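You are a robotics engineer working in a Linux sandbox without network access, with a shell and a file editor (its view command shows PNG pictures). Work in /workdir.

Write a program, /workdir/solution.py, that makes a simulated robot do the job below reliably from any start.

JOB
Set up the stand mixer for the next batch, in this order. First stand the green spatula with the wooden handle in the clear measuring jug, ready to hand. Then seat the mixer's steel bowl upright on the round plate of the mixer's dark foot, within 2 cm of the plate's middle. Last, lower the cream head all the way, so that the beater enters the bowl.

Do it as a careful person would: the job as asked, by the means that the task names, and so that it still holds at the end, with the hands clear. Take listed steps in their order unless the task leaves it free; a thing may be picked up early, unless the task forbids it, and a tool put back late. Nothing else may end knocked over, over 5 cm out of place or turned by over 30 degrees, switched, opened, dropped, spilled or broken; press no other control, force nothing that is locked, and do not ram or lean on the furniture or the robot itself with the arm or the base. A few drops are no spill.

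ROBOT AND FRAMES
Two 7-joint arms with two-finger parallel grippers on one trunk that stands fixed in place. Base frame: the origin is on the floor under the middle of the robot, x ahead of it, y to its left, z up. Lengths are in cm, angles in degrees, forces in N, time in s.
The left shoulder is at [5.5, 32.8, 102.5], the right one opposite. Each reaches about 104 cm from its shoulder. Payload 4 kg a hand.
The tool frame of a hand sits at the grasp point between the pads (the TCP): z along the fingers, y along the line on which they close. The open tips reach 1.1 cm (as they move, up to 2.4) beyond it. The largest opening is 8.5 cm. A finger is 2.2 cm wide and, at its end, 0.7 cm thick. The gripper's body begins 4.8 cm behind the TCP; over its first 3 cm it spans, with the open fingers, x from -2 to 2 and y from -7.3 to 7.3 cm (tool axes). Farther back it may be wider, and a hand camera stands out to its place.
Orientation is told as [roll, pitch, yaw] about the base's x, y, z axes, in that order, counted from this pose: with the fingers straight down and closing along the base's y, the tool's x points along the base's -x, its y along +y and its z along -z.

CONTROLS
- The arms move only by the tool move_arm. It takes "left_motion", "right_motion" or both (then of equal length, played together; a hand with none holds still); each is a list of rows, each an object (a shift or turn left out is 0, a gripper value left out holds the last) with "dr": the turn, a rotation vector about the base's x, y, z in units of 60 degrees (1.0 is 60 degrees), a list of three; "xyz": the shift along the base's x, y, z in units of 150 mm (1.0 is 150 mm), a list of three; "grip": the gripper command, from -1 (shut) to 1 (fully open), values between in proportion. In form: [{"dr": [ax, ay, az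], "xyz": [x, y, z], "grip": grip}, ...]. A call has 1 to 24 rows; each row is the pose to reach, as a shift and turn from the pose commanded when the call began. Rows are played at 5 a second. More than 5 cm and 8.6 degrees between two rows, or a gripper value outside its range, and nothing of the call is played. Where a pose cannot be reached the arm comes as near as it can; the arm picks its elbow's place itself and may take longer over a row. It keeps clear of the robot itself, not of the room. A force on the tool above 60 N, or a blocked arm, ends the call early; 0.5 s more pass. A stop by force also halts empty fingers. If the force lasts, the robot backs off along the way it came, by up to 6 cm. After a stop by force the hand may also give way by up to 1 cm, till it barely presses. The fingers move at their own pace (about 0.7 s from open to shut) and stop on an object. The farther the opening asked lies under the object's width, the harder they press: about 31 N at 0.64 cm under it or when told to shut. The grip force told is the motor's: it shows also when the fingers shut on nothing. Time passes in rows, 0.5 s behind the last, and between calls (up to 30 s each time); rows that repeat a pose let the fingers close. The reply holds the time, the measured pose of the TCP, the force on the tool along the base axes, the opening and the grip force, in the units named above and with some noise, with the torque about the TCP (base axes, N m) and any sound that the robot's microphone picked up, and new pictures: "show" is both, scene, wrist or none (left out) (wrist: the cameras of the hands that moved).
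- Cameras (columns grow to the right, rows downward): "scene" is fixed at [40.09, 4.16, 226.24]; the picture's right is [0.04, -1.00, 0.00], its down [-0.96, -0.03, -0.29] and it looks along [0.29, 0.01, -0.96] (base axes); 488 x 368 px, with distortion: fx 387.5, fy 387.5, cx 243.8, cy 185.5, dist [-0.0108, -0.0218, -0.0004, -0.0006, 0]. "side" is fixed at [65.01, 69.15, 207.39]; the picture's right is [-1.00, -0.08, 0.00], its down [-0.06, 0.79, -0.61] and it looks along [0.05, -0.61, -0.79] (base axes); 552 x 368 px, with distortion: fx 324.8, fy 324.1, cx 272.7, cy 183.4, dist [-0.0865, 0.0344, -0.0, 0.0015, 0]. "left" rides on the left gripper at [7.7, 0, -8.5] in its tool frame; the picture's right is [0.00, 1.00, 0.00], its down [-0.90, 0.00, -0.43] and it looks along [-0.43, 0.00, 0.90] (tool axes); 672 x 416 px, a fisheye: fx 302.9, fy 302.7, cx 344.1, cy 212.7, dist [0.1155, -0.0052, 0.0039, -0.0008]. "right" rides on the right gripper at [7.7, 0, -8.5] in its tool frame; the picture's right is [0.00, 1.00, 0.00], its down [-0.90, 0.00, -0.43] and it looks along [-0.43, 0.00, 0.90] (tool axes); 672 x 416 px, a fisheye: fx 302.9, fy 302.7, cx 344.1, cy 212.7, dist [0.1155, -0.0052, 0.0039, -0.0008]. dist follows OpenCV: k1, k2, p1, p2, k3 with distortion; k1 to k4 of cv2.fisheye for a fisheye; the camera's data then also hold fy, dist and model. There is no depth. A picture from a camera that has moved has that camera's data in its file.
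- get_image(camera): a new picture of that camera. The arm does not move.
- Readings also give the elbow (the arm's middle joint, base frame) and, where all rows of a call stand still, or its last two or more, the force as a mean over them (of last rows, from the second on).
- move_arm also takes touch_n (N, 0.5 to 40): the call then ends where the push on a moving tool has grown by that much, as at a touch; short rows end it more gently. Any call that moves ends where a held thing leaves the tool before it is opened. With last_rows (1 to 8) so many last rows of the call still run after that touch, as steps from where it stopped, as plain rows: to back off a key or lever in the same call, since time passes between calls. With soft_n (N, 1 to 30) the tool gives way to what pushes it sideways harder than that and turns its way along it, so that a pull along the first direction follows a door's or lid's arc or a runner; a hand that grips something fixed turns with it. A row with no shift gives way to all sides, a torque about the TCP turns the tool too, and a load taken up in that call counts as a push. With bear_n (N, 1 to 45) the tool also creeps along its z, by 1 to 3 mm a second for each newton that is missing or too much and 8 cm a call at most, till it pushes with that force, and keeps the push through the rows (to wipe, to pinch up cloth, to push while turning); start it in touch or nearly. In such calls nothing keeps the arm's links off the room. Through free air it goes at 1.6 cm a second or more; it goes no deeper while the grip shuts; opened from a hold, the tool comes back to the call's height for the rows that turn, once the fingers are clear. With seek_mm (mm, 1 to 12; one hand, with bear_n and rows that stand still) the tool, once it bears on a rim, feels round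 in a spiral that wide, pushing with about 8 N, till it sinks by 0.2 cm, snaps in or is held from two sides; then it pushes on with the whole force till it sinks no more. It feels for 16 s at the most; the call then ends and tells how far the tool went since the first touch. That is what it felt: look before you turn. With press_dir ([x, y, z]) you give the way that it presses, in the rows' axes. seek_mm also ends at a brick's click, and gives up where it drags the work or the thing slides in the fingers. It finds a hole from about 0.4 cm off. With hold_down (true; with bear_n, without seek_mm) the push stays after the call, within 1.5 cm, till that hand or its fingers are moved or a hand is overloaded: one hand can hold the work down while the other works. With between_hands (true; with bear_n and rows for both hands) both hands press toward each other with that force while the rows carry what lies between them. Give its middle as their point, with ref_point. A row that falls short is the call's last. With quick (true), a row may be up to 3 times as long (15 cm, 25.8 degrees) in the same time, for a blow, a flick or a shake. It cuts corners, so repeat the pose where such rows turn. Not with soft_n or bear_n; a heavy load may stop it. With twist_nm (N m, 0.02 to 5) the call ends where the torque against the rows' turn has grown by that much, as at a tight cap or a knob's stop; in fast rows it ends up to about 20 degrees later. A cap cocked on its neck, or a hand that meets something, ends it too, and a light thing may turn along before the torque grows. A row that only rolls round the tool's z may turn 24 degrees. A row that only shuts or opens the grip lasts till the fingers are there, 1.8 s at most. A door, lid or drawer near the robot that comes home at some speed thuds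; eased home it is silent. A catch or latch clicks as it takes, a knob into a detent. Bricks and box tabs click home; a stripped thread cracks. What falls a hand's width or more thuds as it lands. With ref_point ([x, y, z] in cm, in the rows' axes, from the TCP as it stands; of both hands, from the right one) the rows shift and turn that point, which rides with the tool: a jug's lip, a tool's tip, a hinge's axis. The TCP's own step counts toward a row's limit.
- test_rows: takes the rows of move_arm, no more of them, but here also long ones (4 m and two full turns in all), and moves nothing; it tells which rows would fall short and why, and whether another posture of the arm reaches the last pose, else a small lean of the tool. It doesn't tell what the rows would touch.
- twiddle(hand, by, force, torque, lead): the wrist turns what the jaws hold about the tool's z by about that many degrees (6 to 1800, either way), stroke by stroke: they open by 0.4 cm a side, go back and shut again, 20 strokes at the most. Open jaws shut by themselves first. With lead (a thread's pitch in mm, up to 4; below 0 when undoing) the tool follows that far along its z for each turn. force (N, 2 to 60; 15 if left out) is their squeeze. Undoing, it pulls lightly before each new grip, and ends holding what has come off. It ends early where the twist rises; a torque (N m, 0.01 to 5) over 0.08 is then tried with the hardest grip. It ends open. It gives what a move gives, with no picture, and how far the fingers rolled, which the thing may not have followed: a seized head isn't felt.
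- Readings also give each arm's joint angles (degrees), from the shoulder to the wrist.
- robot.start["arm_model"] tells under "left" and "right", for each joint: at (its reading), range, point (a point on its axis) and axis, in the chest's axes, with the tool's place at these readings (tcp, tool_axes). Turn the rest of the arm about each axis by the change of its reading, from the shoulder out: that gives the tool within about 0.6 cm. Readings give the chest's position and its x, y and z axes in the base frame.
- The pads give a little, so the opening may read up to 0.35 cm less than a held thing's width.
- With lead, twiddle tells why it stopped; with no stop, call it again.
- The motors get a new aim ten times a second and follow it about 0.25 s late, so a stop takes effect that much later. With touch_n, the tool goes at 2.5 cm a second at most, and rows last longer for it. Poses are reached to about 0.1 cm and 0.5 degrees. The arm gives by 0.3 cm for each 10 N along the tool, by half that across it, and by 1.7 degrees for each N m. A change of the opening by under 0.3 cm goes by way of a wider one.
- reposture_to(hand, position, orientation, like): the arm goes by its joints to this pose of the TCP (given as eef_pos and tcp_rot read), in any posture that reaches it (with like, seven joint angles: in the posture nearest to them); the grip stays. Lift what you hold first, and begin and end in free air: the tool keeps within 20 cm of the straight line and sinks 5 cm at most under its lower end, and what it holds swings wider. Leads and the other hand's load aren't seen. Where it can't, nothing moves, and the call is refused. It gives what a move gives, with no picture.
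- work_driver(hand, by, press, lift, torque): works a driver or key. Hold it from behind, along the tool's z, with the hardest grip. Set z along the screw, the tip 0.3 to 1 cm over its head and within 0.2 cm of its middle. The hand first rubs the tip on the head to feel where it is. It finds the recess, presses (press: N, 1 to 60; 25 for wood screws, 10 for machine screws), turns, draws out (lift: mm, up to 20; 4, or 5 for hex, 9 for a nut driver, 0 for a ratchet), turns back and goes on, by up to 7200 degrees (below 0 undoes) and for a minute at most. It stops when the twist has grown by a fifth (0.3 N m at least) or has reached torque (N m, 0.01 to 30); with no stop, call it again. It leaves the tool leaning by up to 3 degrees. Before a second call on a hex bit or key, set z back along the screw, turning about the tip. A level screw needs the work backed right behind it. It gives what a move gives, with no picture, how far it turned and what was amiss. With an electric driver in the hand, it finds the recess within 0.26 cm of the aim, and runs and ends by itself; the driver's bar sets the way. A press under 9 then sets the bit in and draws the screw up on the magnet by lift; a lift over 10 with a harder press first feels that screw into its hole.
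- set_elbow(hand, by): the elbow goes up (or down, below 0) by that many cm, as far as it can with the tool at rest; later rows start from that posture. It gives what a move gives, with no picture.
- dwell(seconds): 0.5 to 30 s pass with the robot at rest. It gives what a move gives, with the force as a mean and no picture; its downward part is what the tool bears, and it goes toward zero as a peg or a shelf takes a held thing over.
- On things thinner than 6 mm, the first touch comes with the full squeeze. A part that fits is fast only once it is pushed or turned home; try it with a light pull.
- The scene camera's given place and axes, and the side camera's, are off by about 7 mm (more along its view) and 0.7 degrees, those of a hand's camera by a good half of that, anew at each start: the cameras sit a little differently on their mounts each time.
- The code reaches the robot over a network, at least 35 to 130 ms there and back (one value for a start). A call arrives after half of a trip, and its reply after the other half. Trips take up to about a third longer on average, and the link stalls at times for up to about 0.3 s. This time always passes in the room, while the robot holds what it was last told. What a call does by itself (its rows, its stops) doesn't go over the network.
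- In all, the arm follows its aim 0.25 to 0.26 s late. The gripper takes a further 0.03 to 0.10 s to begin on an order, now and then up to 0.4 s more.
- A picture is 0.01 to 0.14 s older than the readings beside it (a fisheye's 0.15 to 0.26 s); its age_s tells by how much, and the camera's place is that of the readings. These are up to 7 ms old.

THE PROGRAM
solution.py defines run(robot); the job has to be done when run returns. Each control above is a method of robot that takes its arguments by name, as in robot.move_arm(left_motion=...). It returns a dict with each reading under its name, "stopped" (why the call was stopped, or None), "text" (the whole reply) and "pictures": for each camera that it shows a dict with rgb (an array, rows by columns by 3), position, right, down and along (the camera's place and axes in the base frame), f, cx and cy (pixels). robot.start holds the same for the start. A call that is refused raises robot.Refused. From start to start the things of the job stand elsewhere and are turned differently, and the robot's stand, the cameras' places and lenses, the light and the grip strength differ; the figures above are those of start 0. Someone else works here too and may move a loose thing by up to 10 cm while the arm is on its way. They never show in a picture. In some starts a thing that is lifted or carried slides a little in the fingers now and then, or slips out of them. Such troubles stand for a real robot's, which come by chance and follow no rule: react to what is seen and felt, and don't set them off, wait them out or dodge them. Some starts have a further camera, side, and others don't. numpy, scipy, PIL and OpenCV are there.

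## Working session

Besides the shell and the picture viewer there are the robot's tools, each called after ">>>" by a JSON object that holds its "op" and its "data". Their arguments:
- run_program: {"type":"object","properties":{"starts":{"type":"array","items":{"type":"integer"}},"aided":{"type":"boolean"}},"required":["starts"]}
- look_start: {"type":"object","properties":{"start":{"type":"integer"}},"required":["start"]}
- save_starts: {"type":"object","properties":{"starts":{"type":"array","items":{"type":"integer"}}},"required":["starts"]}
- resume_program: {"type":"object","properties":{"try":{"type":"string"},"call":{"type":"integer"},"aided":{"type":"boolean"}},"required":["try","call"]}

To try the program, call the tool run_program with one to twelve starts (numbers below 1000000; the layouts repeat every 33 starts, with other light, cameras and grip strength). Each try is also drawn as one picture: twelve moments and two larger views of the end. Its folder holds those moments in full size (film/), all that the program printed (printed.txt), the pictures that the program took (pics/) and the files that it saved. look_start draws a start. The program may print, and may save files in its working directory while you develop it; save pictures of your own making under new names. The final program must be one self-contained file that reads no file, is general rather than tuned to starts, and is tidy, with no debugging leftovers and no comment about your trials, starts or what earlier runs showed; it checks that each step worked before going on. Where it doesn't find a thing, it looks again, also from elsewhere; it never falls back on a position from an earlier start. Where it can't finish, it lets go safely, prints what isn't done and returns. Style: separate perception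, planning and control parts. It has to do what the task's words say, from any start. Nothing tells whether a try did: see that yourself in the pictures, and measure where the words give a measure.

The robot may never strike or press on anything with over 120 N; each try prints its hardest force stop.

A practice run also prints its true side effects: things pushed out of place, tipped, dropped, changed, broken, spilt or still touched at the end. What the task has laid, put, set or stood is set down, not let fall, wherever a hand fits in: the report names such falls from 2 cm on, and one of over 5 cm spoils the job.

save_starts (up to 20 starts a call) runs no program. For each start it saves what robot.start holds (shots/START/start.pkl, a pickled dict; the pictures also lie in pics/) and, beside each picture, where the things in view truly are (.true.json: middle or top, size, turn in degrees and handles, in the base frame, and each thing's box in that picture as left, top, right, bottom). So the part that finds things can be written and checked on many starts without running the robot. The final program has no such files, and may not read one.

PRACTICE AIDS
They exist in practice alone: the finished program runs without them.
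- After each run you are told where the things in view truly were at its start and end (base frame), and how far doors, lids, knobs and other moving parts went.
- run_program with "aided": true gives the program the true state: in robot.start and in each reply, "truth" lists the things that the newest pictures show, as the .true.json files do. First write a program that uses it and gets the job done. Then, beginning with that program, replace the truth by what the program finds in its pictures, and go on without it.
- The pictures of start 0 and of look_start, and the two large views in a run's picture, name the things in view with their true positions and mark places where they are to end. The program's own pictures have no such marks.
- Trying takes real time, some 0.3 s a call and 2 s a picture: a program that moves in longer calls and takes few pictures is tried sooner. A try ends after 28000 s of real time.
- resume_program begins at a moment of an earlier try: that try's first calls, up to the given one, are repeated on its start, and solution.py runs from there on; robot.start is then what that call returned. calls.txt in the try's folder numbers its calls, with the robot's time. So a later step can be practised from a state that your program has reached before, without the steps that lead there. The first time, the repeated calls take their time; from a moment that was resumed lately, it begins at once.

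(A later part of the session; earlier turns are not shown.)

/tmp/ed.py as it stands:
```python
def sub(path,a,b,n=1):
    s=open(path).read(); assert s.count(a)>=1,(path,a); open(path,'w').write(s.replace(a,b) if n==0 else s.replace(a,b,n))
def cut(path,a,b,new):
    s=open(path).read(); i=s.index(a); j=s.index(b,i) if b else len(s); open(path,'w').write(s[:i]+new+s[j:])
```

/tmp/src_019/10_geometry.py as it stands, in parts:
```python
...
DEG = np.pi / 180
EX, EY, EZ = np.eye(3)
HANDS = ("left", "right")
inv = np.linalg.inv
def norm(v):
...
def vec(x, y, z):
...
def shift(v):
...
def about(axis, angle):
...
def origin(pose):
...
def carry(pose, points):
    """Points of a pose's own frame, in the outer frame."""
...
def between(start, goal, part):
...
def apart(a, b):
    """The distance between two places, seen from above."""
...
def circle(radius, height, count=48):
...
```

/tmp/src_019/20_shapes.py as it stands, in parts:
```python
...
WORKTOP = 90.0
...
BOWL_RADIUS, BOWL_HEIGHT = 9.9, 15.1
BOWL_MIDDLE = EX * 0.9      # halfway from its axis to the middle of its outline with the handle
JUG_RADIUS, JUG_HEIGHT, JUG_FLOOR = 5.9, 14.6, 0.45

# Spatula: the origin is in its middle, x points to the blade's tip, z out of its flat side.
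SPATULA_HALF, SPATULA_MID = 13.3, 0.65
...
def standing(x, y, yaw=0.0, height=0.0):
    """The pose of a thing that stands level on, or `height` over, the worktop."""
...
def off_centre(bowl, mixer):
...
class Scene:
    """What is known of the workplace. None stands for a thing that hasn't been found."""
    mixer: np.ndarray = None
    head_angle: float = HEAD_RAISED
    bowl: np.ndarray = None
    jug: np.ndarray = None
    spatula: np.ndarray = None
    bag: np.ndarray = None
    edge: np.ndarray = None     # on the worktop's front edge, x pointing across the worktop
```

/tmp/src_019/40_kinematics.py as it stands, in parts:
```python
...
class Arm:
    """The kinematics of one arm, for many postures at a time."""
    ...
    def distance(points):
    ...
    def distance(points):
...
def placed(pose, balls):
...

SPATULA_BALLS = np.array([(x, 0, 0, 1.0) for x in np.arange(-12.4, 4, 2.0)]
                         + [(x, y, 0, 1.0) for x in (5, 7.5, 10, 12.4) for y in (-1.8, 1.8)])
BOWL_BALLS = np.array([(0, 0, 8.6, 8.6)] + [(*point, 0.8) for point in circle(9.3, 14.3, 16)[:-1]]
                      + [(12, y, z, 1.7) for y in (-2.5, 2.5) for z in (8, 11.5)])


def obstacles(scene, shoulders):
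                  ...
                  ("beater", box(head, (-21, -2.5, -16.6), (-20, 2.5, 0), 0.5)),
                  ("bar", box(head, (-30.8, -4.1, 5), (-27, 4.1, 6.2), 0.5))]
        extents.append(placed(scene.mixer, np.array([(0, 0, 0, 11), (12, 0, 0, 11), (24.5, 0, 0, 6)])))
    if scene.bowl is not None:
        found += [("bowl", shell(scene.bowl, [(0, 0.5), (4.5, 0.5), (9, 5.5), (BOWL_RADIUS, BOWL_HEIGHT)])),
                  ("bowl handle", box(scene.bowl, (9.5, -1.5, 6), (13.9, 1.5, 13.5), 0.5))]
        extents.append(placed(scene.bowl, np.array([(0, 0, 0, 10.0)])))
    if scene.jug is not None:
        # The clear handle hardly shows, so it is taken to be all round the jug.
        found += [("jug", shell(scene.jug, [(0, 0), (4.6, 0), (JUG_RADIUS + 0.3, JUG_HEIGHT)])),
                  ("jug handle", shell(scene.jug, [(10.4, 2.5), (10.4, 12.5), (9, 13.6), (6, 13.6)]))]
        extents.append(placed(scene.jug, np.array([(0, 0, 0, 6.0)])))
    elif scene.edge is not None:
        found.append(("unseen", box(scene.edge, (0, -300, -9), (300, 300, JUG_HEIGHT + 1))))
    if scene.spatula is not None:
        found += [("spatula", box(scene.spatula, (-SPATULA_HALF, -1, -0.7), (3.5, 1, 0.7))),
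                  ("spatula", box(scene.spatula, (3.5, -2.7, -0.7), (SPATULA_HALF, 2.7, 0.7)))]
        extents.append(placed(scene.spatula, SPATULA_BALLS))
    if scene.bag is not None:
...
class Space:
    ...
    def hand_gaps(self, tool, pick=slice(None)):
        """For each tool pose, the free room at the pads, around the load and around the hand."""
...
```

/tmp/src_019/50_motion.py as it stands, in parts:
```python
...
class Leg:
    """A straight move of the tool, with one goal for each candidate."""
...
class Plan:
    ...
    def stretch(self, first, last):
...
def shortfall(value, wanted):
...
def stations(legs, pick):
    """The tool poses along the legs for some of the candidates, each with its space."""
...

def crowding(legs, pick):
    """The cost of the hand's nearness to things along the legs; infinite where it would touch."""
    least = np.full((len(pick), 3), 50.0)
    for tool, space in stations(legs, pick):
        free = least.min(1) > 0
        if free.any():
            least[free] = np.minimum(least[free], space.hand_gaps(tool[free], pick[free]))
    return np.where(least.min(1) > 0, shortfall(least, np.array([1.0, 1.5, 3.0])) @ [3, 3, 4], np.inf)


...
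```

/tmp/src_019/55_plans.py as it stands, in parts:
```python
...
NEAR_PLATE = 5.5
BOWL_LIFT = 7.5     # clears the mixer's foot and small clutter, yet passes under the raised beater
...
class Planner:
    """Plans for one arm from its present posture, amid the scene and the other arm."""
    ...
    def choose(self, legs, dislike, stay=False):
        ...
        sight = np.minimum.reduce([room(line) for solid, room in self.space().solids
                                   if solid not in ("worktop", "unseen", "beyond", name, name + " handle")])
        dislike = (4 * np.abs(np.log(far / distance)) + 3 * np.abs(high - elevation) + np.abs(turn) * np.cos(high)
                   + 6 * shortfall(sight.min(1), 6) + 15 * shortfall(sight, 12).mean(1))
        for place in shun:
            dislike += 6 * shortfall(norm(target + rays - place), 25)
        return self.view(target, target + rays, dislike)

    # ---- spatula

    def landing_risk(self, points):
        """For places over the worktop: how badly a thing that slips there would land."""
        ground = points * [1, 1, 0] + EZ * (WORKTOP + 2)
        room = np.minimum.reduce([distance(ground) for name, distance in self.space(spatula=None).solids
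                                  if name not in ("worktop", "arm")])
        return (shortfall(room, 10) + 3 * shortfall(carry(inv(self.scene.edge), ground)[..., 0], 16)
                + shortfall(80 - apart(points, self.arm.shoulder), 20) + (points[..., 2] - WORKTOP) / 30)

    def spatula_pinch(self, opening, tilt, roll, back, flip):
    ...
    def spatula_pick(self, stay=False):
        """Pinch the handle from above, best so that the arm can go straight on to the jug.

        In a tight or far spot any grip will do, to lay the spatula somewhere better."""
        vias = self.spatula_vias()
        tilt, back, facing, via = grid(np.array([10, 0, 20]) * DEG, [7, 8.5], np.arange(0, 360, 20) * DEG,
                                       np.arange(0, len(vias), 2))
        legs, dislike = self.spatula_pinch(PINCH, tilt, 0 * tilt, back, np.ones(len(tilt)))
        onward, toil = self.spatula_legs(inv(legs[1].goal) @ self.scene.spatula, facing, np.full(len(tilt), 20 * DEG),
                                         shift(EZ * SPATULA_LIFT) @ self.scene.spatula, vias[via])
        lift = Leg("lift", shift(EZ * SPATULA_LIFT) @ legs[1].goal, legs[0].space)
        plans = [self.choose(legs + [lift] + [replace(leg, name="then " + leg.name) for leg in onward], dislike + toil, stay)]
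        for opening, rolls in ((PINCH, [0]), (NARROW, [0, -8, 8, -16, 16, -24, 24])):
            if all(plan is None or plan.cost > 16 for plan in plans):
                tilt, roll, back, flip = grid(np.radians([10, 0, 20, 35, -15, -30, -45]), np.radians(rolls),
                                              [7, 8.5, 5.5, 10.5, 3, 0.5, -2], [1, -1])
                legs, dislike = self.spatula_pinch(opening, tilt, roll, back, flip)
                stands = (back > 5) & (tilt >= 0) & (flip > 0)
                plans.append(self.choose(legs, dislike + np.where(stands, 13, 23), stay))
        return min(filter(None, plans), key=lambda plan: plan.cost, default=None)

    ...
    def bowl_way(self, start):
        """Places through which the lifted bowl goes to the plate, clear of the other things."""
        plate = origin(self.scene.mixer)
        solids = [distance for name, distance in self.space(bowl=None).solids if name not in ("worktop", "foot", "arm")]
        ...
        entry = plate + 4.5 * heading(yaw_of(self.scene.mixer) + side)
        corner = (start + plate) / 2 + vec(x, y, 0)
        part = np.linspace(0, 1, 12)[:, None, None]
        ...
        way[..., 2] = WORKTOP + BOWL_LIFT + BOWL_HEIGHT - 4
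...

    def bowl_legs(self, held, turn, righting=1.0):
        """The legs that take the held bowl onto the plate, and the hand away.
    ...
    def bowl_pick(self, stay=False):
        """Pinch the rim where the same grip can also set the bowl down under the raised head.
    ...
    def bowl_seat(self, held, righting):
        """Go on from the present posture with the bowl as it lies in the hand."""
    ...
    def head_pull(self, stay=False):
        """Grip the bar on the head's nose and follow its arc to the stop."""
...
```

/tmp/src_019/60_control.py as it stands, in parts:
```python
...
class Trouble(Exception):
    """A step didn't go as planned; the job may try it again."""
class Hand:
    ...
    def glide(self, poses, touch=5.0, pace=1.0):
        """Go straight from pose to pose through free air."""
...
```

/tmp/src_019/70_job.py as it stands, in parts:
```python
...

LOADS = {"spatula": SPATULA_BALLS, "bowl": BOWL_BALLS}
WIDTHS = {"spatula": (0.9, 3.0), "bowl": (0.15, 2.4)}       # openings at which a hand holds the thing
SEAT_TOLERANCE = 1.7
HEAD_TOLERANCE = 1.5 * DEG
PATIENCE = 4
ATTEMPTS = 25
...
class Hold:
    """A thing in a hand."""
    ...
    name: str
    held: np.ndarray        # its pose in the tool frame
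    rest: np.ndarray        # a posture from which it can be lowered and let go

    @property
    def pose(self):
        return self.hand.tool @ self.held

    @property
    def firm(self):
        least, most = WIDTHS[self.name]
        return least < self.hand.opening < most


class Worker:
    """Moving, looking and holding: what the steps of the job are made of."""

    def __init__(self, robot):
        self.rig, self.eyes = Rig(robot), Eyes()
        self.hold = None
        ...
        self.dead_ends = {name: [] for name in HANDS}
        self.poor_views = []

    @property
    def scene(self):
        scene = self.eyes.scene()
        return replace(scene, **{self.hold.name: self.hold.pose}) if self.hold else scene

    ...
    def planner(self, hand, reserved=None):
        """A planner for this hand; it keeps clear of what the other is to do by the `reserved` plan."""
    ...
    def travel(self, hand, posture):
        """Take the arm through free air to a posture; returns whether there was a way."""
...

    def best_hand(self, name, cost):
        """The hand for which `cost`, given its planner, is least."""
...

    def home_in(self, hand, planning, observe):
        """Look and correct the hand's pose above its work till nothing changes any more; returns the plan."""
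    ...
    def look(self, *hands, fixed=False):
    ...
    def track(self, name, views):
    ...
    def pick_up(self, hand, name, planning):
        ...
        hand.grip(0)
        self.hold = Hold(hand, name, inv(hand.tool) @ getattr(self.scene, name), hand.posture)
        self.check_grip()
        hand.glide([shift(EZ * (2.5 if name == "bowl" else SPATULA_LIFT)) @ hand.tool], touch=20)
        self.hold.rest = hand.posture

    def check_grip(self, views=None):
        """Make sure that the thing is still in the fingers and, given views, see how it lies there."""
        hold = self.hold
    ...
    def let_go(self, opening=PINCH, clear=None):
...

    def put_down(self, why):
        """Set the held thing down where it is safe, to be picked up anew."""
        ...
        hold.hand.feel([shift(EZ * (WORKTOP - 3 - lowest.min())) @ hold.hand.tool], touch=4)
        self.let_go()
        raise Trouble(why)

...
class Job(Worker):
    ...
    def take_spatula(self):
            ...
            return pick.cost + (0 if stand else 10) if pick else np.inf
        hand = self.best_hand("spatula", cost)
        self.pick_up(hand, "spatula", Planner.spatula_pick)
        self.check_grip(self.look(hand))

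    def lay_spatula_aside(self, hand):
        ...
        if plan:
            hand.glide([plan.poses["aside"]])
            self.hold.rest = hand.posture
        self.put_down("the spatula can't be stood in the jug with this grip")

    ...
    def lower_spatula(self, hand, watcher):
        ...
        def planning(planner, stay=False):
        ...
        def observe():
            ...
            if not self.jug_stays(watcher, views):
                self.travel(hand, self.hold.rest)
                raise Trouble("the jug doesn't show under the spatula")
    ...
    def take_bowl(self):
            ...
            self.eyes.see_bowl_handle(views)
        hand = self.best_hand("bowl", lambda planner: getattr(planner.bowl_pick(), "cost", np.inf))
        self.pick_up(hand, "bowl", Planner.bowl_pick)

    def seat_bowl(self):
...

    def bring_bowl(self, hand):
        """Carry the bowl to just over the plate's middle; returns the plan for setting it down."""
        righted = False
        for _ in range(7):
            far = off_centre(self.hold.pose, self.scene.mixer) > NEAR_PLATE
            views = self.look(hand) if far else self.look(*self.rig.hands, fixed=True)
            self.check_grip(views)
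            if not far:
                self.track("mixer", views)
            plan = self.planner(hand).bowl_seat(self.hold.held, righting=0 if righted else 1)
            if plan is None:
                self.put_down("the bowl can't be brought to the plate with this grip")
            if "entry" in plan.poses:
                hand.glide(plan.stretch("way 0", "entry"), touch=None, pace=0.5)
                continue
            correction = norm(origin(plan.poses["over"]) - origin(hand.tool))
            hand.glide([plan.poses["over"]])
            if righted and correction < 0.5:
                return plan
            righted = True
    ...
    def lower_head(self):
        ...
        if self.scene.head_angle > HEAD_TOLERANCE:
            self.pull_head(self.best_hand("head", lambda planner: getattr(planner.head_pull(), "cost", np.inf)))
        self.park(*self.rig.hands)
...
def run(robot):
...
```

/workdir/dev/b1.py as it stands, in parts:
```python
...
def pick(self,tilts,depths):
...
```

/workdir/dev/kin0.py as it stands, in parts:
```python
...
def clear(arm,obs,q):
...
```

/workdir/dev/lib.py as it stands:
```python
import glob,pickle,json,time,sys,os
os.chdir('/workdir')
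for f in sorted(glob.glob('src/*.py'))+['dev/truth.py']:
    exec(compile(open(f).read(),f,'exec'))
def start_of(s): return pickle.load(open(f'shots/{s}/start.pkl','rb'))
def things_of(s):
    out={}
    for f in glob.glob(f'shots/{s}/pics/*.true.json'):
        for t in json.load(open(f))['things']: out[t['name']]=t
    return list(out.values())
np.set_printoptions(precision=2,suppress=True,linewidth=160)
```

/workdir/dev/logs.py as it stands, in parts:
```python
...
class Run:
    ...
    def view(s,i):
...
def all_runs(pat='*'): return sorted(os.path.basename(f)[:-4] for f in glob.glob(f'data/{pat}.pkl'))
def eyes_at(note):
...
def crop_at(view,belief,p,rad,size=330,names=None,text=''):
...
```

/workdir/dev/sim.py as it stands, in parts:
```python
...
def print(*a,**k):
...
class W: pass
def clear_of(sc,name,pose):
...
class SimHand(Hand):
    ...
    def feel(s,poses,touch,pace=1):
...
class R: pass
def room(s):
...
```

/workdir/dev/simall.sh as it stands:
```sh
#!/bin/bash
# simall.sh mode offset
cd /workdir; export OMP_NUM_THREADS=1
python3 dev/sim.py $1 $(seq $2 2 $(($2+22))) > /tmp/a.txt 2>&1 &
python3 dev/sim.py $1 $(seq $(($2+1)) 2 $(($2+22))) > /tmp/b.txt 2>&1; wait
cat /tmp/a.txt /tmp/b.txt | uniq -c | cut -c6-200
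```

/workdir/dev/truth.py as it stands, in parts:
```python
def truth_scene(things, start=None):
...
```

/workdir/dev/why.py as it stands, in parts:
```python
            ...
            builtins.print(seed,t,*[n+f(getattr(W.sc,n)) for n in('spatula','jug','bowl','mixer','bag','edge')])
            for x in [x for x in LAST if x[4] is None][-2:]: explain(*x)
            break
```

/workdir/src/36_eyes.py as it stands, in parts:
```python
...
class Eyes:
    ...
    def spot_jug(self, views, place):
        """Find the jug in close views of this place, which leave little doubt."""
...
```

```bash
cd /workdir; python3 - <<'E'
exec(open('/tmp/ed.py').read())
p='src/50_motion.py'
sub(p,'''def crowding(legs, pick):
    """The cost of the hand's nearness to things along the legs; infinite where it would touch."""
    least = np.full((len(pick), 3), 50.0)
    for tool, space in stations(legs, pick):
        free = least.min(1) > 0
        if free.any():
            least[free] = np.minimum(least[free], space.hand_gaps(tool[free], pick[free]))
    return np.where(least.min(1) > 0, shortfall(least, np.array([1.0, 1.5, 3.0])) @ [3, 3, 4], np.inf)
''','''def crowding(legs, pick, begun):
    """The cost of the hand's nearness to things along the legs; infinite where it would touch.

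    A move that is begun may use up part of the hand's margin, so that a small correction doesn't undo it."""
    least, free = np.full((len(pick), 3), 50.0), np.ones(len(pick), bool)
    for tool, space in stations(legs, pick):
        if free.any():
            least[free] = np.minimum(least[free], space.hand_gaps(tool[free], pick[free]))
            free = (least > [0, 0, -0.4 * begun]).all(1)
    return np.where(free, shortfall(least, np.array([1.0, 1.5, 3.0])) @ [3, 3, 4], np.inf)
''')
sub(p,'crowding(legs, pick)\n        good','crowding(legs, pick, stay)\n        good')
p='src/55_plans.py'
sub(p,'stands = (back > 5) & (tilt >= 0) & (flip > 0)','stands = (back + 12 * tilt > 8.4) & (tilt >= 0) & (flip > 0)')
sub(p,'''    # ---- spatula

''','''    # ---- either thing

    def put_back(self, name, held, gripped, home):
        """Hold the thing low over its home, righted as far as the arm can if it has slid since it was gripped."""
        share, load = np.linspace(1, 0, 6), placed(held, LOADS[name])
        tool = between(home @ inv(gripped), home @ inv(held), share[:, None])
        down = shift(np.outer(underside(home, LOADS[name]) - underside(tool, load), EZ)) @ tool
        space = self.space(1.8, load, ("worktop", "foot"), **{name: None})
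        return self.choose([Leg("over", shift(EZ * 3) @ down, space), Leg("down", down, space)], 10 * (1 - share))

    # ---- spatula

''')
p='src/40_kinematics.py'
sub(p,'''SPATULA_BALLS =''','''def underside(pose, balls):
    return (placed(pose, balls) @ [0, 0, 1, -1]).min(-1)


SPATULA_BALLS =''')
sub(p,'''for z in (8, 11.5)])
''','''for z in (8, 11.5)])
LOADS = {"spatula": SPATULA_BALLS, "bowl": BOWL_BALLS}
''')
p='src/70_job.py'
sub(p,'''LOADS = {"spatula": SPATULA_BALLS, "bowl": BOWL_BALLS}
''','')
cut(p,'    held: np.ndarray        # its','    @property\n    def firm','''    held: np.ndarray        # its pose in the tool frame
    gripped: np.ndarray     # the same when the fingers closed on it
    home: np.ndarray        # a pose in which it can be set down

    @property
    def pose(self):
        return self.hand.tool @ self.held

    @property
    def steep(self):
        return self.pose[2, 2] < np.cos(15 * DEG)

    @property
    def sunk(self):
        """How far it has slid down its own z axis in the fingers."""
        return inv(self.held)[2, 3] - inv(self.gripped)[2, 3]

''')
sub(p,'''        self.hold = Hold(hand, name, inv(hand.tool) @ getattr(self.scene, name), hand.posture)
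''','''        home = getattr(self.scene, name)
        self.hold = Hold(hand, name, inv(hand.tool) @ home, inv(hand.tool) @ home, home)
''')
sub(p,'''        self.hold.rest = hand.posture

    def check_grip''','''
    def check_grip''')
cut(p,'    def put_down','        self.let_go()\n        raise Trouble(why)','''    def take_back(self):
        """Bring the held thing back over its home."""
        hold = self.hold
        for _ in range(3):
            plan = self.planner(hold.hand).put_back(hold.name, hold.held, hold.gripped, hold.home)
            if plan is None or self.travel(hold.hand, plan.postures[0]):
                return

    def put_down(self, why):
        """Set the held thing down where it is safe, to be picked up anew."""
        hold = self.hold
        if hold.name != "bowl" or hold.steep or off_centre(hold.pose, self.scene.mixer) > NEAR_PLATE:
            self.take_back()
        drop = underside(hold.pose, LOADS[hold.name]) - WORKTOP + 3
        hold.hand.feel([shift(-EZ * drop) @ hold.hand.tool], touch=4)
''')
sub(p,'''            hand.glide([plan.poses["aside"]])
            self.hold.rest = hand.posture
''','''            hand.glide([plan.poses["aside"]])
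            self.hold = replace(self.hold, gripped=self.hold.held, home=plan.poses["down"] @ self.hold.held)
''')
sub(p,'self.travel(hand, self.hold.rest)','self.take_back()',0)
cut(p,'    def bring_bowl','            correction =','''    def bring_bowl(self, hand):
        """Carry the bowl, stage by stage, to just over the plate's middle; returns the plan for setting it down."""
        righted = False
        for _ in range(14):
            views = self.look(*self.rig.hands, fixed=True)
            self.check_grip(views)
            self.track("mixer", views)
            hold = self.hold
            if hold.steep or (hold.sunk > 1.5 and off_centre(hold.pose, self.scene.mixer) > 2 * NEAR_PLATE):
                self.put_down("the bowl has slid in the fingers")
            plan = self.planner(hand).bowl_seat(hold.held, righting=0 if righted else 1)
            if plan is None:
                self.put_down("the bowl can't be brought to the plate with this grip")
            if "entry" in plan.poses:
                way = plan.stretch("way 0", "entry")
                near = apart(origin(np.array(way) @ hold.held), origin(hold.pose)) < BOWL_STAGE
                hand.glide(way[:near.cumprod().sum() + 1], touch=None, pace=0.5)
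                continue
''')
sub(p,'PATIENCE = 4','BOWL_STAGE = 9      # how far the bowl is carried between two looks\nPATIENCE = 4')
E
cat > dev/s7.py <<'E'
__name__='x'
exec(open('/workdir/dev/sim.py').read())
rng=np.random.default_rng(int(sys.argv[1])); _obs=obstacles; DROP=[]
def obstacles(*a): return [s for s in _obs(*a) if s[0] not in DROP]
n=bad=0
for k in range(110):
    s=int(rng.integers(23)); st=start_of(s); sc=truth_scene(things_of(s)); sc.edge,sc.bag=room(s)
    while 1:
        p=origin(sc.spatula)+(origin(sc.jug)-origin(sc.spatula))*rng.uniform(0.2,1.2)+rng.normal(size=3)*7
        new=standing(*p[:2],rng.uniform(0,7),.65)
        if clear_of(sc,'spatula',new): break
    sc.spatula=new; arms={h:Arm(st,h) for h in HANDS}; sh=np.array([a.shoulder for a in arms.values()])
    def cost():
        for h in ('right','left'):
            pl=Planner(arms[h],np.radians(st[h+'_joint angles']),sc,sh,np.array([[0,0,-99,1.]]),[]).spatula_pick()
            if pl: return pl.cost
    DROP.clear(); c=cost(); n+=1
    if c is None:
        bad+=1; out=[]
        for d in ('jug handle','bag','beyond'):
            DROP[:]=[d]; c=cost(); out.append((d,c and round(c)))
        print('#',s,'rel jug',carry(inv(new),origin(sc.jug))[:2],origin(new)[:2],out)
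print('#',n,bad)
E
export OMP_NUM_THREADS=1; timeout 550 python3 dev/s7.py 0 > /tmp/a.txt 2>&1 & timeout 550 python3 dev/s7.py 1 > /tmp/b.txt 2>&1; wait; cat /tmp/a.txt /tmp/b.txt
```

```text
# 19 rel jug [0.18 7.37] [ 77.94 -26.05] [('jug handle', 37), ('bag', None), ('beyond', None)]
# 2 rel jug [-10.09   8.75] [ 98.91 -26.19] [('jug handle', None), ('bag', None), ('beyond', None)]
# 14 rel jug [-6.96  6.54] [ 70.53 -31.9 ] [('jug handle', 32), ('bag', None), ('beyond', None)]
# 4 rel jug [-7.11  9.89] [ 83.46 -37.29] [('jug handle', 19), ('bag', None), ('beyond', None)]
# 3 rel jug [ 0.63 -5.9 ] [ 77.57 -36.69] [('jug handle', None), ('bag', None), ('beyond', None)]
# 2 rel jug [-4.2   6.55] [ 86.84 -31.9 ] [('jug handle', 17), ('bag', None), ('beyond', None)]
# 0 rel jug [ 1.61 11.83] [ 91.62 -23.61] [('jug handle', None), ('bag', None), ('beyond', None)]
# 14 rel jug [-0.97 11.1 ] [ 66.32 -19.1 ] [('jug handle', 30), ('bag', None), ('beyond', None)]
# 12 rel jug [  3.13 -10.83] [ 82.64 -36.6 ] [('jug handle', None), ('bag', None), ('beyond', None)]
# 19 rel jug [-4.05 -7.3 ] [ 75.07 -30.42] [('jug handle', 26), ('bag', None), ('beyond', None)]
# 11 rel jug [0.72 8.28] [ 83.46 -25.31] [('jug handle', 39), ('bag', None), ('beyond', None)]
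# 8 rel jug [-14.21  -9.23] [ 97.87 -11.59] [('jug handle', 29), ('bag', None), ('beyond', None)]
# 9 rel jug [-2.14  9.8 ] [ 83.5  -31.37] [('jug handle', 31), ('bag', None), ('beyond', None)]
# 7 rel jug [-5.93 -6.71] [ 48.81 -29.87] [('jug handle', 30), ('bag', None), ('beyond', None)]
# 110 14
# 7 rel jug [-4.89  7.87] [ 59.49 -36.75] [('jug handle', 18), ('bag', None), ('beyond', None)]
# 12 rel jug [-2.04 -5.87] [ 71.41 -28.09] [('jug handle', 16), ('bag', None), ('beyond', None)]
# 14 rel jug [-4.83  7.31] [ 58.94 -20.69] [('jug handle', 30), ('bag', None), ('beyond', None)]
# 5 rel jug [-17.27  -5.68] [105.44  -9.26] [('jug handle', None), ('bag', None), ('beyond', None)]
# 7 rel jug [-4.43  6.9 ] [ 64.68 -31.66] [('jug handle', 17), ('bag', None), ('beyond', None)]
# 19 rel jug [0.33 8.8 ] [ 79.61 -23.06] [('jug handle', 37), ('bag', None), ('beyond', None)]
# 13 rel jug [-6.62 -8.22] [ 85.82 -16.7 ] [('jug handle', 22), ('bag', None), ('beyond', None)]
# 10 rel jug [-1.04 -6.12] [ 45.7  -83.92] [('jug handle', 15), ('bag', None), ('beyond', None)]
# 16 rel jug [-3.22 -6.71] [ 72.35 -30.56] [('jug handle', 16), ('bag', None), ('beyond', None)]
# 19 rel jug [-5.42 -8.03] [ 84.97 -21.44] [('jug handle', 18), ('bag', None), ('beyond', None)]
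# 20 rel jug [-3.18  6.58] [ 92.3  -37.13] [('jug handle', 18), ('bag', None), ('beyond', None)]
# 19 rel jug [-21.77   3.96] [102.02 -19.05] [('jug handle', None), ('bag', None), ('beyond', None)]
# 2 rel jug [ 16.48 -10.63] [101.98 -35.15] [('jug handle', None), ('bag', None), ('beyond', None)]
# 20 rel jug [-12.23   9.13] [ 99.98 -21.97] [('jug handle', None), ('bag', None), ('beyond', None)]
# 5 rel jug [-2.95  7.83] [ 91.14 -25.06] [('jug handle', 39), ('bag', None), ('beyond', None)]
# 21 rel jug [  1.3  -12.79] [ 98.03 -32.96] [('jug handle', 43), ('bag', None), ('beyond', None)]
# 11 rel jug [-4.37 -7.37] [ 80.04 -29.27] [('jug handle', 27), ('bag', None), ('beyond', None)]
# 6 rel jug [-5.33  6.01] [ 91.65 -25.57] [('jug handle', 31), ('bag', None), ('beyond', None)]
# 3 rel jug [-6.3   7.35] [ 84.62 -36.51] [('jug handle', 23), ('bag', None), ('beyond', None)]
# 110 19
```

```bash
cd /workdir; cat > dev/s8.py <<'E'
exec(open('/workdir/dev/logs.py').read())
ims=[]
H=vec([6,8,9.6,10,9.8,9,7.5,5.6],0,[13,13,12,9.5,7,4.5,3.3,3])
for name in all_runs('019*'):
    r=Run(name); n=[n for n in r.notes if n[0].startswith('spot_jug')][-1]; e=eyes_at(n); views=[r.view(i) for i in n[1]]
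    e.spot_jug(views,n[3]['args'][0]); j=e.belief.poses['jug']; yaw=n[2]['jug']['yaw']
    v=min(views,key=lambda v:norm(origin(v.nominal)-origin(j)))
    im,f=crop_at(v,e.belief,origin(j)+EZ*7,15,330,text=f'{name[9:]} {yaw}')
    for x,y in f(carry(shift(origin(j))@about(EZ,yaw*DEG),vec([12.5,14],0,10))): cv2.circle(im,(int(x),int(y)),2,(0,0,255),-1)
    ims.append(im)
cv2.imwrite('dev/t.png',np.vstack([np.hstack(ims[i:i+4]) for i in range(0,12,4)]))
E
OMP_NUM_THREADS=1 python3 dev/s8.py
```

```text
(no output)
```

View /workdir/dev/t.png

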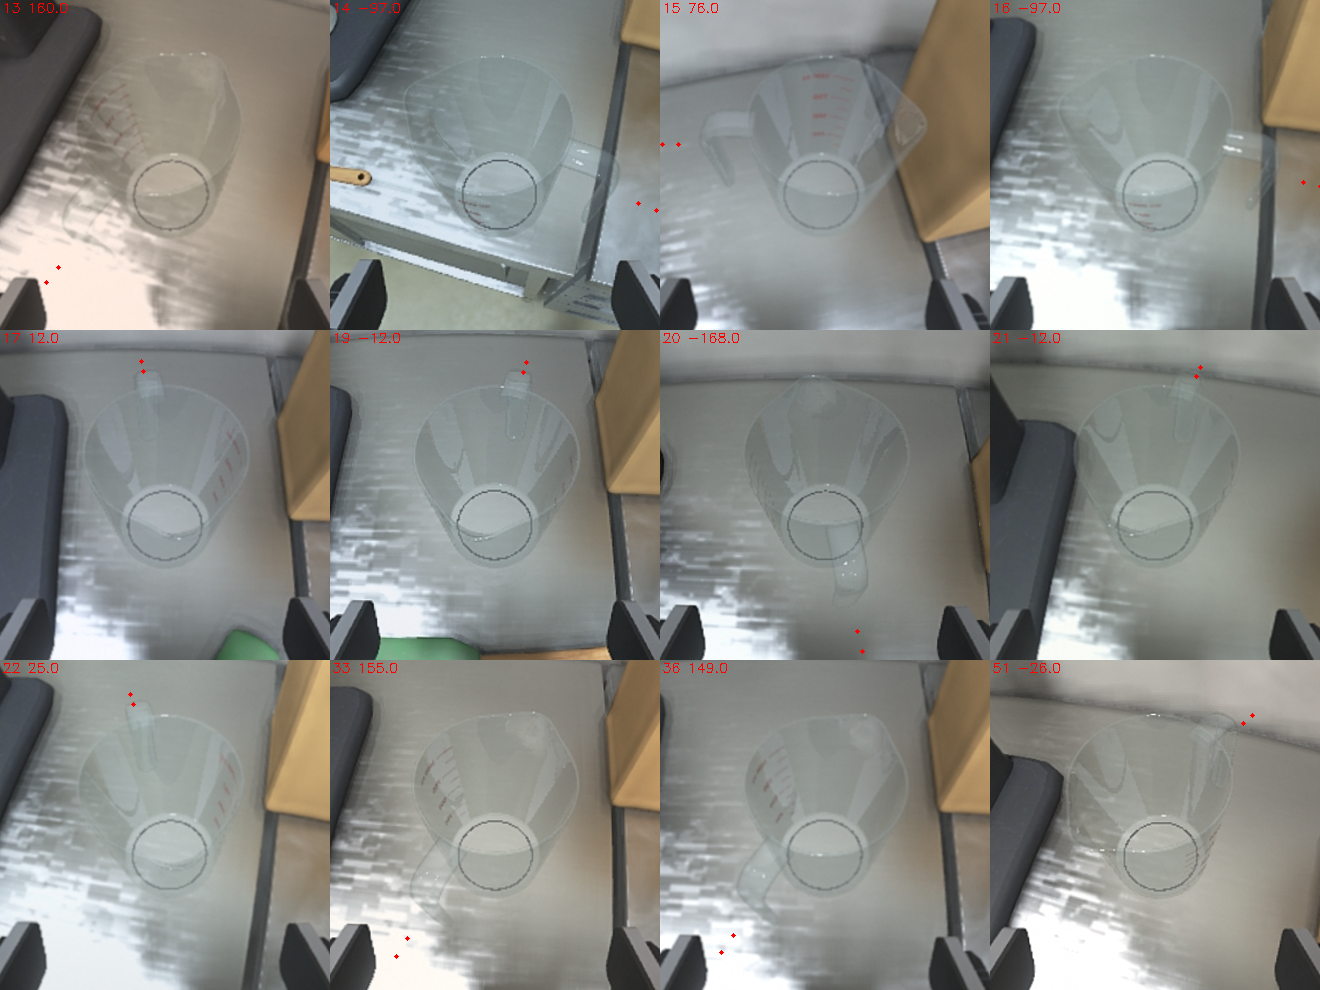

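```bash
cd /workdir; python3 - <<'E'
exec(open('/tmp/ed.py').read())
p='src/20_shapes.py'
sub(p,'''JUG_RADIUS, JUG_HEIGHT, JUG_FLOOR = 5.9, 14.6, 0.45
''','''JUG_RADIUS, JUG_HEIGHT, JUG_FLOOR = 5.9, 14.6, 0.45
JUG_HANDLE = 10.4           # how far from its axis the handle reaches
''')
sub(p,'''    jug: np.ndarray = None
''','''    jug: np.ndarray = None
    jug_berth: float = JUG_HANDLE   # the clear handle hardly shows, so the arms keep this far off all round
''')
sub(p,"    edge: np.ndarray = None     # on","    edge: np.ndarray = None         # on")
p='src/40_kinematics.py'
sub(p,'''        # The clear handle hardly shows, so it is taken to be all round the jug.
''','''        berth = scene.jug_berth
''')
sub(p,'[(10.4, 2.5), (10.4, 12.5), (9, 13.6), (6, 13.6)]','[(berth, 4), (berth, 12.5), (berth - 1.4, 13.6), (5.5, 13.6)]')
p='src/70_job.py'
sub(p,'''        self.poor_views = []
''','''        self.poor_views = []
        self.jug_berth = JUG_HANDLE
''')
sub(p,'''        scene = self.eyes.scene()
''','''        scene = replace(self.eyes.scene(), jug_berth=self.jug_berth)
''')
cut(p,'    def best_hand','    def home_in','''    def best_hand(self, cost):
        """The hand for which `cost`, given its planner, is least; None if it is infinite for both."""
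        costs = [cost(self.planner(hand)) for hand in self.rig.hands]
        return self.rig.hands[np.argmin(costs)] if np.isfinite(min(costs)) else None

    def hand_for(self, name, planning):
        hand = self.best_hand(lambda planner: getattr(planning(planner), "cost", np.inf))
        if hand is None:
            raise Trouble(f"neither hand can get at the {name}")
        return hand

''')
sub(p,'''        hand = self.best_hand("spatula", cost)
        self.pick_up(hand, "spatula", Planner.spatula_pick)
        self.check_grip(self.look(hand))
''','''        for berth in (JUG_HANDLE, 8.5, 7):      # the hand goes nearer to the jug only if it has to
            self.jug_berth = berth
            hand = self.best_hand(cost)
            if hand:
                self.pick_up(hand, "spatula", Planner.spatula_pick)
                return self.check_grip(self.look(hand))
        raise Trouble("neither hand can get at the spatula")
''')
sub(p,'''        hand = self.best_hand("bowl", lambda planner: getattr(planner.bowl_pick(), "cost", np.inf))
        self.pick_up(hand, "bowl", Planner.bowl_pick)
''','''        self.pick_up(self.hand_for("bowl", Planner.bowl_pick), "bowl", Planner.bowl_pick)
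''')
sub(p,'''self.best_hand("head", lambda planner: getattr(planner.head_pull(), "cost", np.inf))''','''self.hand_for("head", Planner.head_pull)''')
E
timeout 570 dev/simall.sh sm 100
```

```text
 1 # seed 100 bowl bowl Trouble: slipped.
 5 Trouble: the bowl keeps sliding in the fingers.
 1 Not done: seat the bowl on the plate; lower the head
 1 #  hops 58 32s
 1 # seed 102 spatula spatula Trouble: slipped.
 5 Trouble: the bowl keeps sliding in the fingers.
 1 Not done: seat the bowl on the plate; lower the head
 1 #  hops 85 31s
 1 # seed 104 bowl bowl Trouble: slipped.
 5 Trouble: the bowl keeps sliding in the fingers.
 1 Not done: seat the bowl on the plate; lower the head
 1 #  hops 57 30s
 1 # seed 106 spatula bowl Trouble: slipped.
 1 Trouble: the spatula can't be stood in the jug with this grip.
 4 Trouble: the bowl keeps sliding in the fingers.
 1 Not done: seat the bowl on the plate; lower the head
 1 #  hops 69 20s
 1 # seed 108 spatula bowl Trouble: slipped.
 5 Trouble: the bowl keeps sliding in the fingers.
 1 Not done: seat the bowl on the plate; lower the head
 1 #  hops 90 23s
 1 # seed 110 spatula bowl Trouble: slipped.
 5 Trouble: the bowl keeps sliding in the fingers.
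 1 Not done: seat the bowl on the plate; lower the head
 1 #  hops 49 33s
 1 # seed 112 spatula spatula Trouble: slipped.
 1 #  hops 85 19s
 1 # seed 114 spatula bowl Trouble: slipped.
 5 Trouble: the bowl keeps sliding in the fingers.
 1 Not done: seat the bowl on the plate; lower the head
 1 #  hops 50 18s
 1 # seed 116 spatula spatula Trouble: slipped.
 5 Trouble: the bowl keeps sliding in the fingers.
 1 Not done: seat the bowl on the plate; lower the head
 1 #  hops 62 28s
 1 # seed 118 spatula bowl Trouble: slipped.
 5 Trouble: the bowl keeps sliding in the fingers.
 1 Not done: seat the bowl on the plate; lower the head
 1 #  hops 87 24s
 1 # seed 120 spatula bowl Trouble: slipped.
 5 Trouble: the bowl keeps sliding in the fingers.
 1 Not done: seat the bowl on the plate; lower the head
 1 #  hops 61 30s
 1 # seed 122 bowl bowl #   go failed left ['lower_spatula', 'watch_jug', 'peer'] plan 11.0 Trouble: the left arm can't get to where it is needed.
 1 #   go failed left ['lower_spatula', 'watch_jug', 'peer'] plan 12.8 Trouble: the left arm can't get to where it is needed.
 1 Trouble: slipped.
 3 Trouble: the bowl keeps sliding in the fingers.
 1 Not done: seat the bowl on the plate; lower the head
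 1 #  hops 56 32s
 1 # seed 101 spatula bowl Trouble: slipped.
 1 Trouble: the spatula can't be stood in the jug with this grip.
 1 Trouble: the bowl can't be brought to the plate with this grip.
 3 Trouble: the bowl keeps sliding in the fingers.
 1 Not done: seat the bowl on the plate; lower the head
 1 #  hops 83 37s
 1 # seed 103 spatula spatula Trouble: slipped.
 1 #   go failed left ['lower_spatula', 'watch_jug', 'peer'] plan 17.7 Trouble: the left arm can't get to where it is needed.
 4 Trouble: the bowl keeps sliding in the fingers.
 1 Not done: seat the bowl on the plate; lower the head
 1 #  hops 67 33s
 1 # seed 105 spatula jug Trouble: slipped.
 5 Trouble: the bowl keeps sliding in the fingers.
 1 Not done: seat the bowl on the plate; lower the head
 1 #  hops 72 24s
 1 # seed 107 spatula jug Trouble: slipped.
 5 Trouble: the bowl can't be brought to the plate with this grip.
 1 Not done: seat the bowl on the plate; lower the head
 1 #  hops 112 23s
 1 # seed 109 spatula jug Trouble: slipped.
 5 Trouble: the bowl can't be brought to the plate with this grip.
 1 Not done: seat the bowl on the plate; lower the head
 1 #  hops 149 53s
 1 # seed 111 spatula spatula Trouble: slipped.
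 1 Trouble: the spatula can't be stood in the jug with this grip.
 4 Trouble: the bowl can't be brought to the plate with this grip.
 1 Not done: seat the bowl on the plate; lower the head
 1 #  hops 118 37s
 1 # seed 113 spatula spatula Trouble: slipped.
 1 Trouble: the spatula can't be stood in the jug with this grip.
 4 Trouble: the bowl keeps sliding in the fingers.
 1 Not done: seat the bowl on the plate; lower the head
 1 #  hops 71 30s
 1 # seed 115 spatula bowl Trouble: slipped.
 5 Trouble: the bowl keeps sliding in the fingers.
 1 Not done: seat the bowl on the plate; lower the head
 1 #  hops 61 30s
 1 # seed 117 spatula bowl Trouble: slipped.
 5 Trouble: the bowl keeps sliding in the fingers.
 1 Not done: seat the bowl on the plate; lower the head
 1 #  hops 59 21s
 1 # seed 119 spatula bowl Trouble: slipped.
 5 Trouble: the bowl keeps sliding in the fingers.
 1 Not done: seat the bowl on the plate; lower the head
 1 #  hops 62 20s
 1 # seed 121 spatula jug Trouble: slipped.
 5 Trouble: the bowl keeps sliding in the fingers.
 1 Not done: seat the bowl on the plate; lower the head
 1 #  hops 66 20s
```

```bash
cd /workdir; export OMP_NUM_THREADS=1; cat > dev/s9.py <<'E'
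__name__='x'
exec(open('/workdir/dev/sim.py').read())
_bw=Planner.bowl_way
def bw(self,start):
    w=_bw(self,start); builtins.print('way',start[:2],w[6,:2],w[-1,:2],origin(self.scene.mixer)[:2]); return w
Planner.bowl_way=bw
ATTEMPTS=1
for seed in map(int,sys.argv[1:]):
    s=seed%100; robot=R(); robot.start=start_of(s); W.sc=truth_scene(things_of(s)); W.sc.edge,W.sc.bag=room(s)
    W.rng=np.random.default_rng(seed); W.hold=None; W.steps=W.hops=0; W.sag=None; W.slip=W.mover=None
    run(robot)
E
python3 dev/s9.py 0
```

```text
way [82.42 34.24] [80.08 34.62] [75.48  8.91] [77.73  5.01]
way [82.42 34.24] [80.08 34.62] [75.48  8.91] [77.73  5.01]
way [82.42 34.24] [80.08 34.62] [75.48  8.91] [77.73  5.01]
way [82.42 34.34] [80.07 34.67] [75.48  8.91] [77.73  5.01]
way [82.33 34.37] [80.03 34.69] [75.48  8.91] [77.73  5.01]
way [81.48 34.78] [79.59 34.91] [75.45  8.93] [77.7   5.03]
way [77.52 21.92] [77.62 28.47] [75.47  8.92] [77.72  5.02]
way [75.83 12.18] [81.73 33.57] [75.39  8.86] [77.64  4.97]
way [78.78 22.87] [78.21 28.98] [75.39  8.98] [77.64  5.09]
way [75.86 12.32] [81.79 33.65] [75.47  8.88] [77.72  4.99]
way [78.83 22.98] [78.3  29.01] [75.52  8.93] [77.77  5.03]
way [75.98 12.28] [81.84 33.65] [75.45  8.93] [77.7   5.03]
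way [78.91 22.97] [78.29 29.03] [75.42  8.99] [77.67  5.09]
way [75.9  12.33] [81.78 33.69] [75.42  8.94] [77.67  5.05]
way [78.84 23.01] [78.32 29.01] [75.55  8.91] [77.8   5.01]
way [76.01 12.26] [81.85 33.6 ] [75.43  8.84] [77.68  4.95]
way [78.93 22.93] [78.33 28.98] [75.48  8.93] [77.73  5.03]
way [75.96 12.27] [81.81 33.68] [75.41  8.98] [77.66  5.08]
way [78.88 22.97] [78.33 28.98] [75.53  8.88] [77.78  4.98]
Trouble: the bowl keeps sliding in the fingers.
Not done: seat the bowl on the plate; lower the head
```

```bash
cd /workdir; export OMP_NUM_THREADS=1; python3 - <<'E'
exec(open('/tmp/ed.py').read())
p='src/55_plans.py'
cut(p,'        corner = (start + plate) / 2','    def bowl_legs','''        corner = (start + entry) / 2 + vec(x, y, 0)
        way = np.r_[np.linspace(start, corner, 12, endpoint=False), np.linspace(corner, entry, 13)]
        way[..., 2] = WORKTOP + BOWL_LIFT + BOWL_HEIGHT - 4
        room = np.minimum.reduce([distance(way) for distance in solids]) - BOWL_RADIUS
        overhang = np.maximum(6 - carry(inv(self.scene.edge), way)[..., 0], 0)
        toll = 1 + 5 * shortfall(room, 10) + 0.1 * overhang + 100 * (room < 1)
        return way[::2, (toll[1:] * apart(way[1:], way[:-1])).sum(0).argmin()]

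''')
E
python3 dev/s9.py 0 20 3 9
```

```text
way [82.42 34.24] [78.95 11.57] [75.48  8.91] [77.73  5.01]
way [82.42 34.24] [78.95 11.57] [75.48  8.91] [77.73  5.01]
way [82.42 34.24] [78.95 11.57] [75.48  8.91] [77.73  5.01]
way [82.42 34.34] [78.95 11.62] [75.48  8.91] [77.73  5.01]
way [82.33 34.37] [78.91 11.64] [75.48  8.91] [77.73  5.01]
way [82.58 35.29] [79.01 12.11] [75.45  8.93] [77.7   5.03]
way [80.8 23.7] [78.13 11.31] [75.47  8.92] [77.72  5.02]
way [78.58 13.37] [76.98 11.12] [75.39  8.86] [77.64  4.97]
way [57.32 23.22] [74.39  9.4 ] [81.47 15.58] [85.6  13.79]
way [57.32 23.22] [74.39  9.4 ] [81.47 15.58] [85.6  13.79]
way [57.32 23.22] [74.39  9.4 ] [81.47 15.58] [85.6  13.79]
way [57.48 23.05] [74.47  9.31] [81.47 15.58] [85.6  13.79]
way [57.44 23.18] [74.46  9.38] [81.47 15.58] [85.6  13.79]
way [56.86 22.23] [79.23 13.91] [81.6 15.6] [85.73 13.81]
way [68.04 18.07] [79.79 11.84] [81.53 15.61] [85.67 13.83]
way [77.83 12.88] [79.67 14.22] [81.51 15.57] [85.64 13.78]
way [80.27 30.71] [76.45 13.34] [72.62  5.98] [75.21  2.29]
way [80.27 30.71] [76.45 13.34] [72.62  5.98] [75.21  2.29]
way [80.27 30.71] [76.45 13.34] [72.62  5.98] [75.21  2.29]
way [80.33 30.65] [76.48 13.31] [72.62  5.98] [75.21  2.29]
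way [80.35 30.77] [76.49 13.37] [72.62  5.98] [75.21  2.29]
way [78.27 31.2 ] [75.45  8.6 ] [72.62  6.  ] [75.21  2.32]
way [76.86 19.9 ] [74.71  7.94] [72.56  5.98] [75.14  2.3 ]
way [75.07  9.94] [73.85  7.97] [72.63  6.  ] [75.21  2.31]
way [62.03 30.7 ] [78.73  7.26] [75.42  3.82] [77.67 -0.07]
way [62.03 30.7 ] [78.73  7.26] [75.42  3.82] [77.67 -0.07]
way [62.03 30.7 ] [78.73  7.26] [75.42  3.82] [77.67 -0.07]
way [62.04 30.66] [78.73  7.24] [75.42  3.82] [77.67 -0.07]
way [62.04 30.66] [78.73  7.24] [75.42  3.82] [77.67 -0.07]
way [61.8  29.89] [78.62  6.87] [75.44  3.85] [77.69 -0.05]
way [67.41 22.21] [81.42 18.08] [75.43  3.95] [77.68  0.05]
way [76.75 19.46] [81.1  11.66] [75.45  3.87] [77.7  -0.03]
Trouble: the bowl can't be brought to the plate with this grip.
Not done: seat the bowl on the plate; lower the head
```

```bash
cd /workdir; export OMP_NUM_THREADS=1; python3 - <<'E'
exec(open('/tmp/ed.py').read())
p='src/55_plans.py'
sub(p,''' + 0.1 * overhang + 100 * (room < 1)
        return way[::2, (toll[1:] * apart(way[1:], way[:-1])).sum(0).argmin()]''',''' + 0.1 * overhang
        return way[::2, ((toll[1:] + toll[:-1]) * apart(way[1:], way[:-1])).sum(0).argmin()]''')
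E
python3 dev/s9.py 0 20 3 9 | uniq;  timeout 500 dev/simall.sh x 0
```

```text
way [82.42 34.24] [78.95 26.57] [75.48  8.91] [77.73  5.01]
way [82.42 34.34] [78.95 21.62] [75.48  8.91] [77.73  5.01]
way [82.33 34.37] [78.91 21.64] [75.48  8.91] [77.73  5.01]
way [81.48 34.78] [78.47 21.85] [75.45  8.93] [77.7   5.03]
way [78.97 24.01] [77.22 16.46] [75.47  8.92] [77.72  5.02]
way [76.64 13.95] [76.01 11.41] [75.39  8.86] [77.64  4.97]
way [57.32 23.22] [64.39 19.4 ] [81.47 15.58] [85.6  13.79]
way [57.48 23.05] [64.47 19.31] [81.47 15.58] [85.6  13.79]
way [57.44 23.18] [64.46 19.38] [81.47 15.58] [85.6  13.79]
way [56.86 22.23] [64.23 18.91] [81.6 15.6] [85.73 13.81]
way [67.12 18.36] [74.33 16.98] [81.53 15.61] [85.67 13.83]
way [76.73 16.52] [79.12 16.05] [81.51 15.57] [85.64 13.78]
way [80.27 30.71] [76.45 23.34] [72.62  5.98] [75.21  2.29]
way [80.33 30.65] [76.48 23.31] [72.62  5.98] [75.21  2.29]
way [80.35 30.77] [76.49 23.37] [72.62  5.98] [75.21  2.29]
way [79.22 28.89] [75.92 22.44] [72.62  6.  ] [75.21  2.32]
Trouble: the bowl can't be brought to the plate with this grip.
Not done: seat the bowl on the plate; lower the head
way [62.03 30.7 ] [73.73 12.26] [75.42  3.82] [77.67 -0.07]
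way [62.04 30.66] [73.73 12.24] [75.42  3.82] [77.67 -0.07]
way [61.8  29.89] [73.62 11.87] [75.44  3.85] [77.69 -0.05]
way [67.71 20.88] [71.57 17.41] [75.43  3.95] [77.68  0.05]
way [72.86 12.92] [74.15  8.39] [75.45  3.87] [77.7  -0.03]
 1 # seed 0 None None #  hops 56 15s
 1 # seed 2 None None #  hops 68 13s
 1 # seed 4 None None #  hops 49 13s
 1 # seed 6 None None #  hops 52 9s
 1 # seed 8 None None #  hops 68 12s
 1 # seed 10 None None #  hops 53 12s
 1 # seed 12 None None #  hops 63 14s
 1 # seed 14 None None #  hops 55 16s
 1 # seed 16 None None #  hops 54 11s
 1 # seed 18 None None #  hops 81 15s
 1 # seed 20 None None #  hops 60 10s
 1 # seed 22 None None #   go failed left ['lower_spatula', 'watch_jug', 'peer'] plan 11.2 Trouble: the left arm can't get to where it is needed.
 1 #   go failed left ['lower_spatula', 'watch_jug', 'peer'] plan 13.0 Trouble: the left arm can't get to where it is needed.
 1 #  hops 55 25s
 1 # seed 1 None None #  hops 49 12s
 1 # seed 3 None None Trouble: the bowl can't be brought to the plate with this grip.
 1 #  hops 51 15s
 1 # seed 5 None None #  hops 56 9s
 1 # seed 7 None None Trouble: the bowl can't be brought to the plate with this grip.
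 5 Trouble: the bowl can't be brought to the plate with this grip.
 1 Not done: seat the bowl on the plate; lower the head
 1 #  hops 104 23s
 1 # seed 9 None None #  hops 59 12s
 1 # seed 11 None None #  hops 71 13s
 1 # seed 13 None None #  hops 57 10s
 1 # seed 15 None None #  hops 58 12s
 1 # seed 17 None None #  hops 50 15s
 1 # seed 19 None None #  hops 54 15s
 1 # seed 21 None None #  hops 55 15s
```

```bash
cd /workdir; export OMP_NUM_THREADS=1; sed -i 's/for x in \[x for x in LAST if x\[4\] is None\]\[-2:\]: explain(\*x)/for x in LAST[-4:]: explain(*x)/' dev/why.py; python3 dev/why.py x 3 7; python3 dev/s9.py 7 | uniq
```

```text
3 the bowl can't be brought to the plate with this grip spatula(80,-28,-140) jug(77,-31,149) bowl(79,31,0) mixer(75,2,5) bag(88,-56,-1) edge(49,-1,-1)
    left ['over', 'seated', 'clear'] stay n 3876 reach 462 plan 4.2 free 212 best [(1109, 1.1, ('bowl', 'hand', 7)), (3132, 1.1, ('bowl', 'hand', 7)), (3183, 1.1, ('bowl', 'hand', 7))]
    left ['over', 'seated', 'clear'] stay n 3876 reach 462 plan 4.2 free 212 best [(3183, 1.1, ('bowl', 'hand', 7)), (3132, 1.1, ('bowl', 'hand', 7)), (1109, 1.1, ('bowl', 'hand', 7))]
    left ['over', 'seated', 'clear'] stay n 105 reach 31 plan None free 0 best [(30, -0.1, ('column', 'load', 13)), (31, -0.1, ('column', 'load', 13)), (37, -0.2, ('column', 'load', 14))]
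    left ['over', 'down']  n 6 reach 6 plan 0.1 free 6 best [(5, 11.4, ('beater', 'hand', 0)), (4, 11.1, ('beater', 'hand', 0)), (3, 10.8, ('beater', 'hand', 0))]
7 the bowl can't be brought to the plate with this grip spatula(58,-29,100) jug(58,-28,-166) bowl(73,34,0) mixer(74,-6,91) bag(85,-48,0) edge(44,0,0)
    left ['over', 'seated', 'clear'] stay n 3876 reach 514 plan 3.0 free 80 best [(2048, 1.2, ('bowl', 'hand', 7)), (1045, 1.2, ('bowl', 'hand', 7)), (2455, 1.2, ('bowl', 'hand', 7))]
    left ['over', 'seated', 'clear'] stay n 105 reach 22 plan 2.6 free 14 best [(43, 1.3, ('head', 'hand', 2)), (45, 1.3, ('head', 'hand', 2)), (42, 1.3, ('head', 'hand', 2))]
    left ['over', 'seated', 'clear'] stay n 105 reach 21 plan None free 0 best [(57, -0.5, ('column', 'load', 6)), (59, -0.5, ('column', 'load', 6)), (58, -0.5, ('column', 'load', 6))]
    left ['over', 'down']  n 6 reach 6 plan 0.7 free 6 best [(0, 1.9, ('head', 'hand', 0)), (1, 1.8, ('head', 'hand', 0)), (2, 1.8, ('head', 'hand', 0))]
way [73.44 34.01] [36.92 13.01] [70.4  -7.98] [74.25 -5.64]
way [73.39 34.  ] [36.9  13.01] [70.4  -7.98] [74.25 -5.64]
way [73.37 34.04] [36.89 13.03] [70.4  -7.98] [74.25 -5.64]
way [73.03 33.61] [36.74 12.8 ] [70.45 -8.01] [74.29 -5.67]
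way [60.93 26.67] [45.7   4.32] [70.48 -8.04] [74.32 -5.7 ]
Trouble: the bowl can't be brought to the plate with this grip.
Not done: seat the bowl on the plate; lower the head
```

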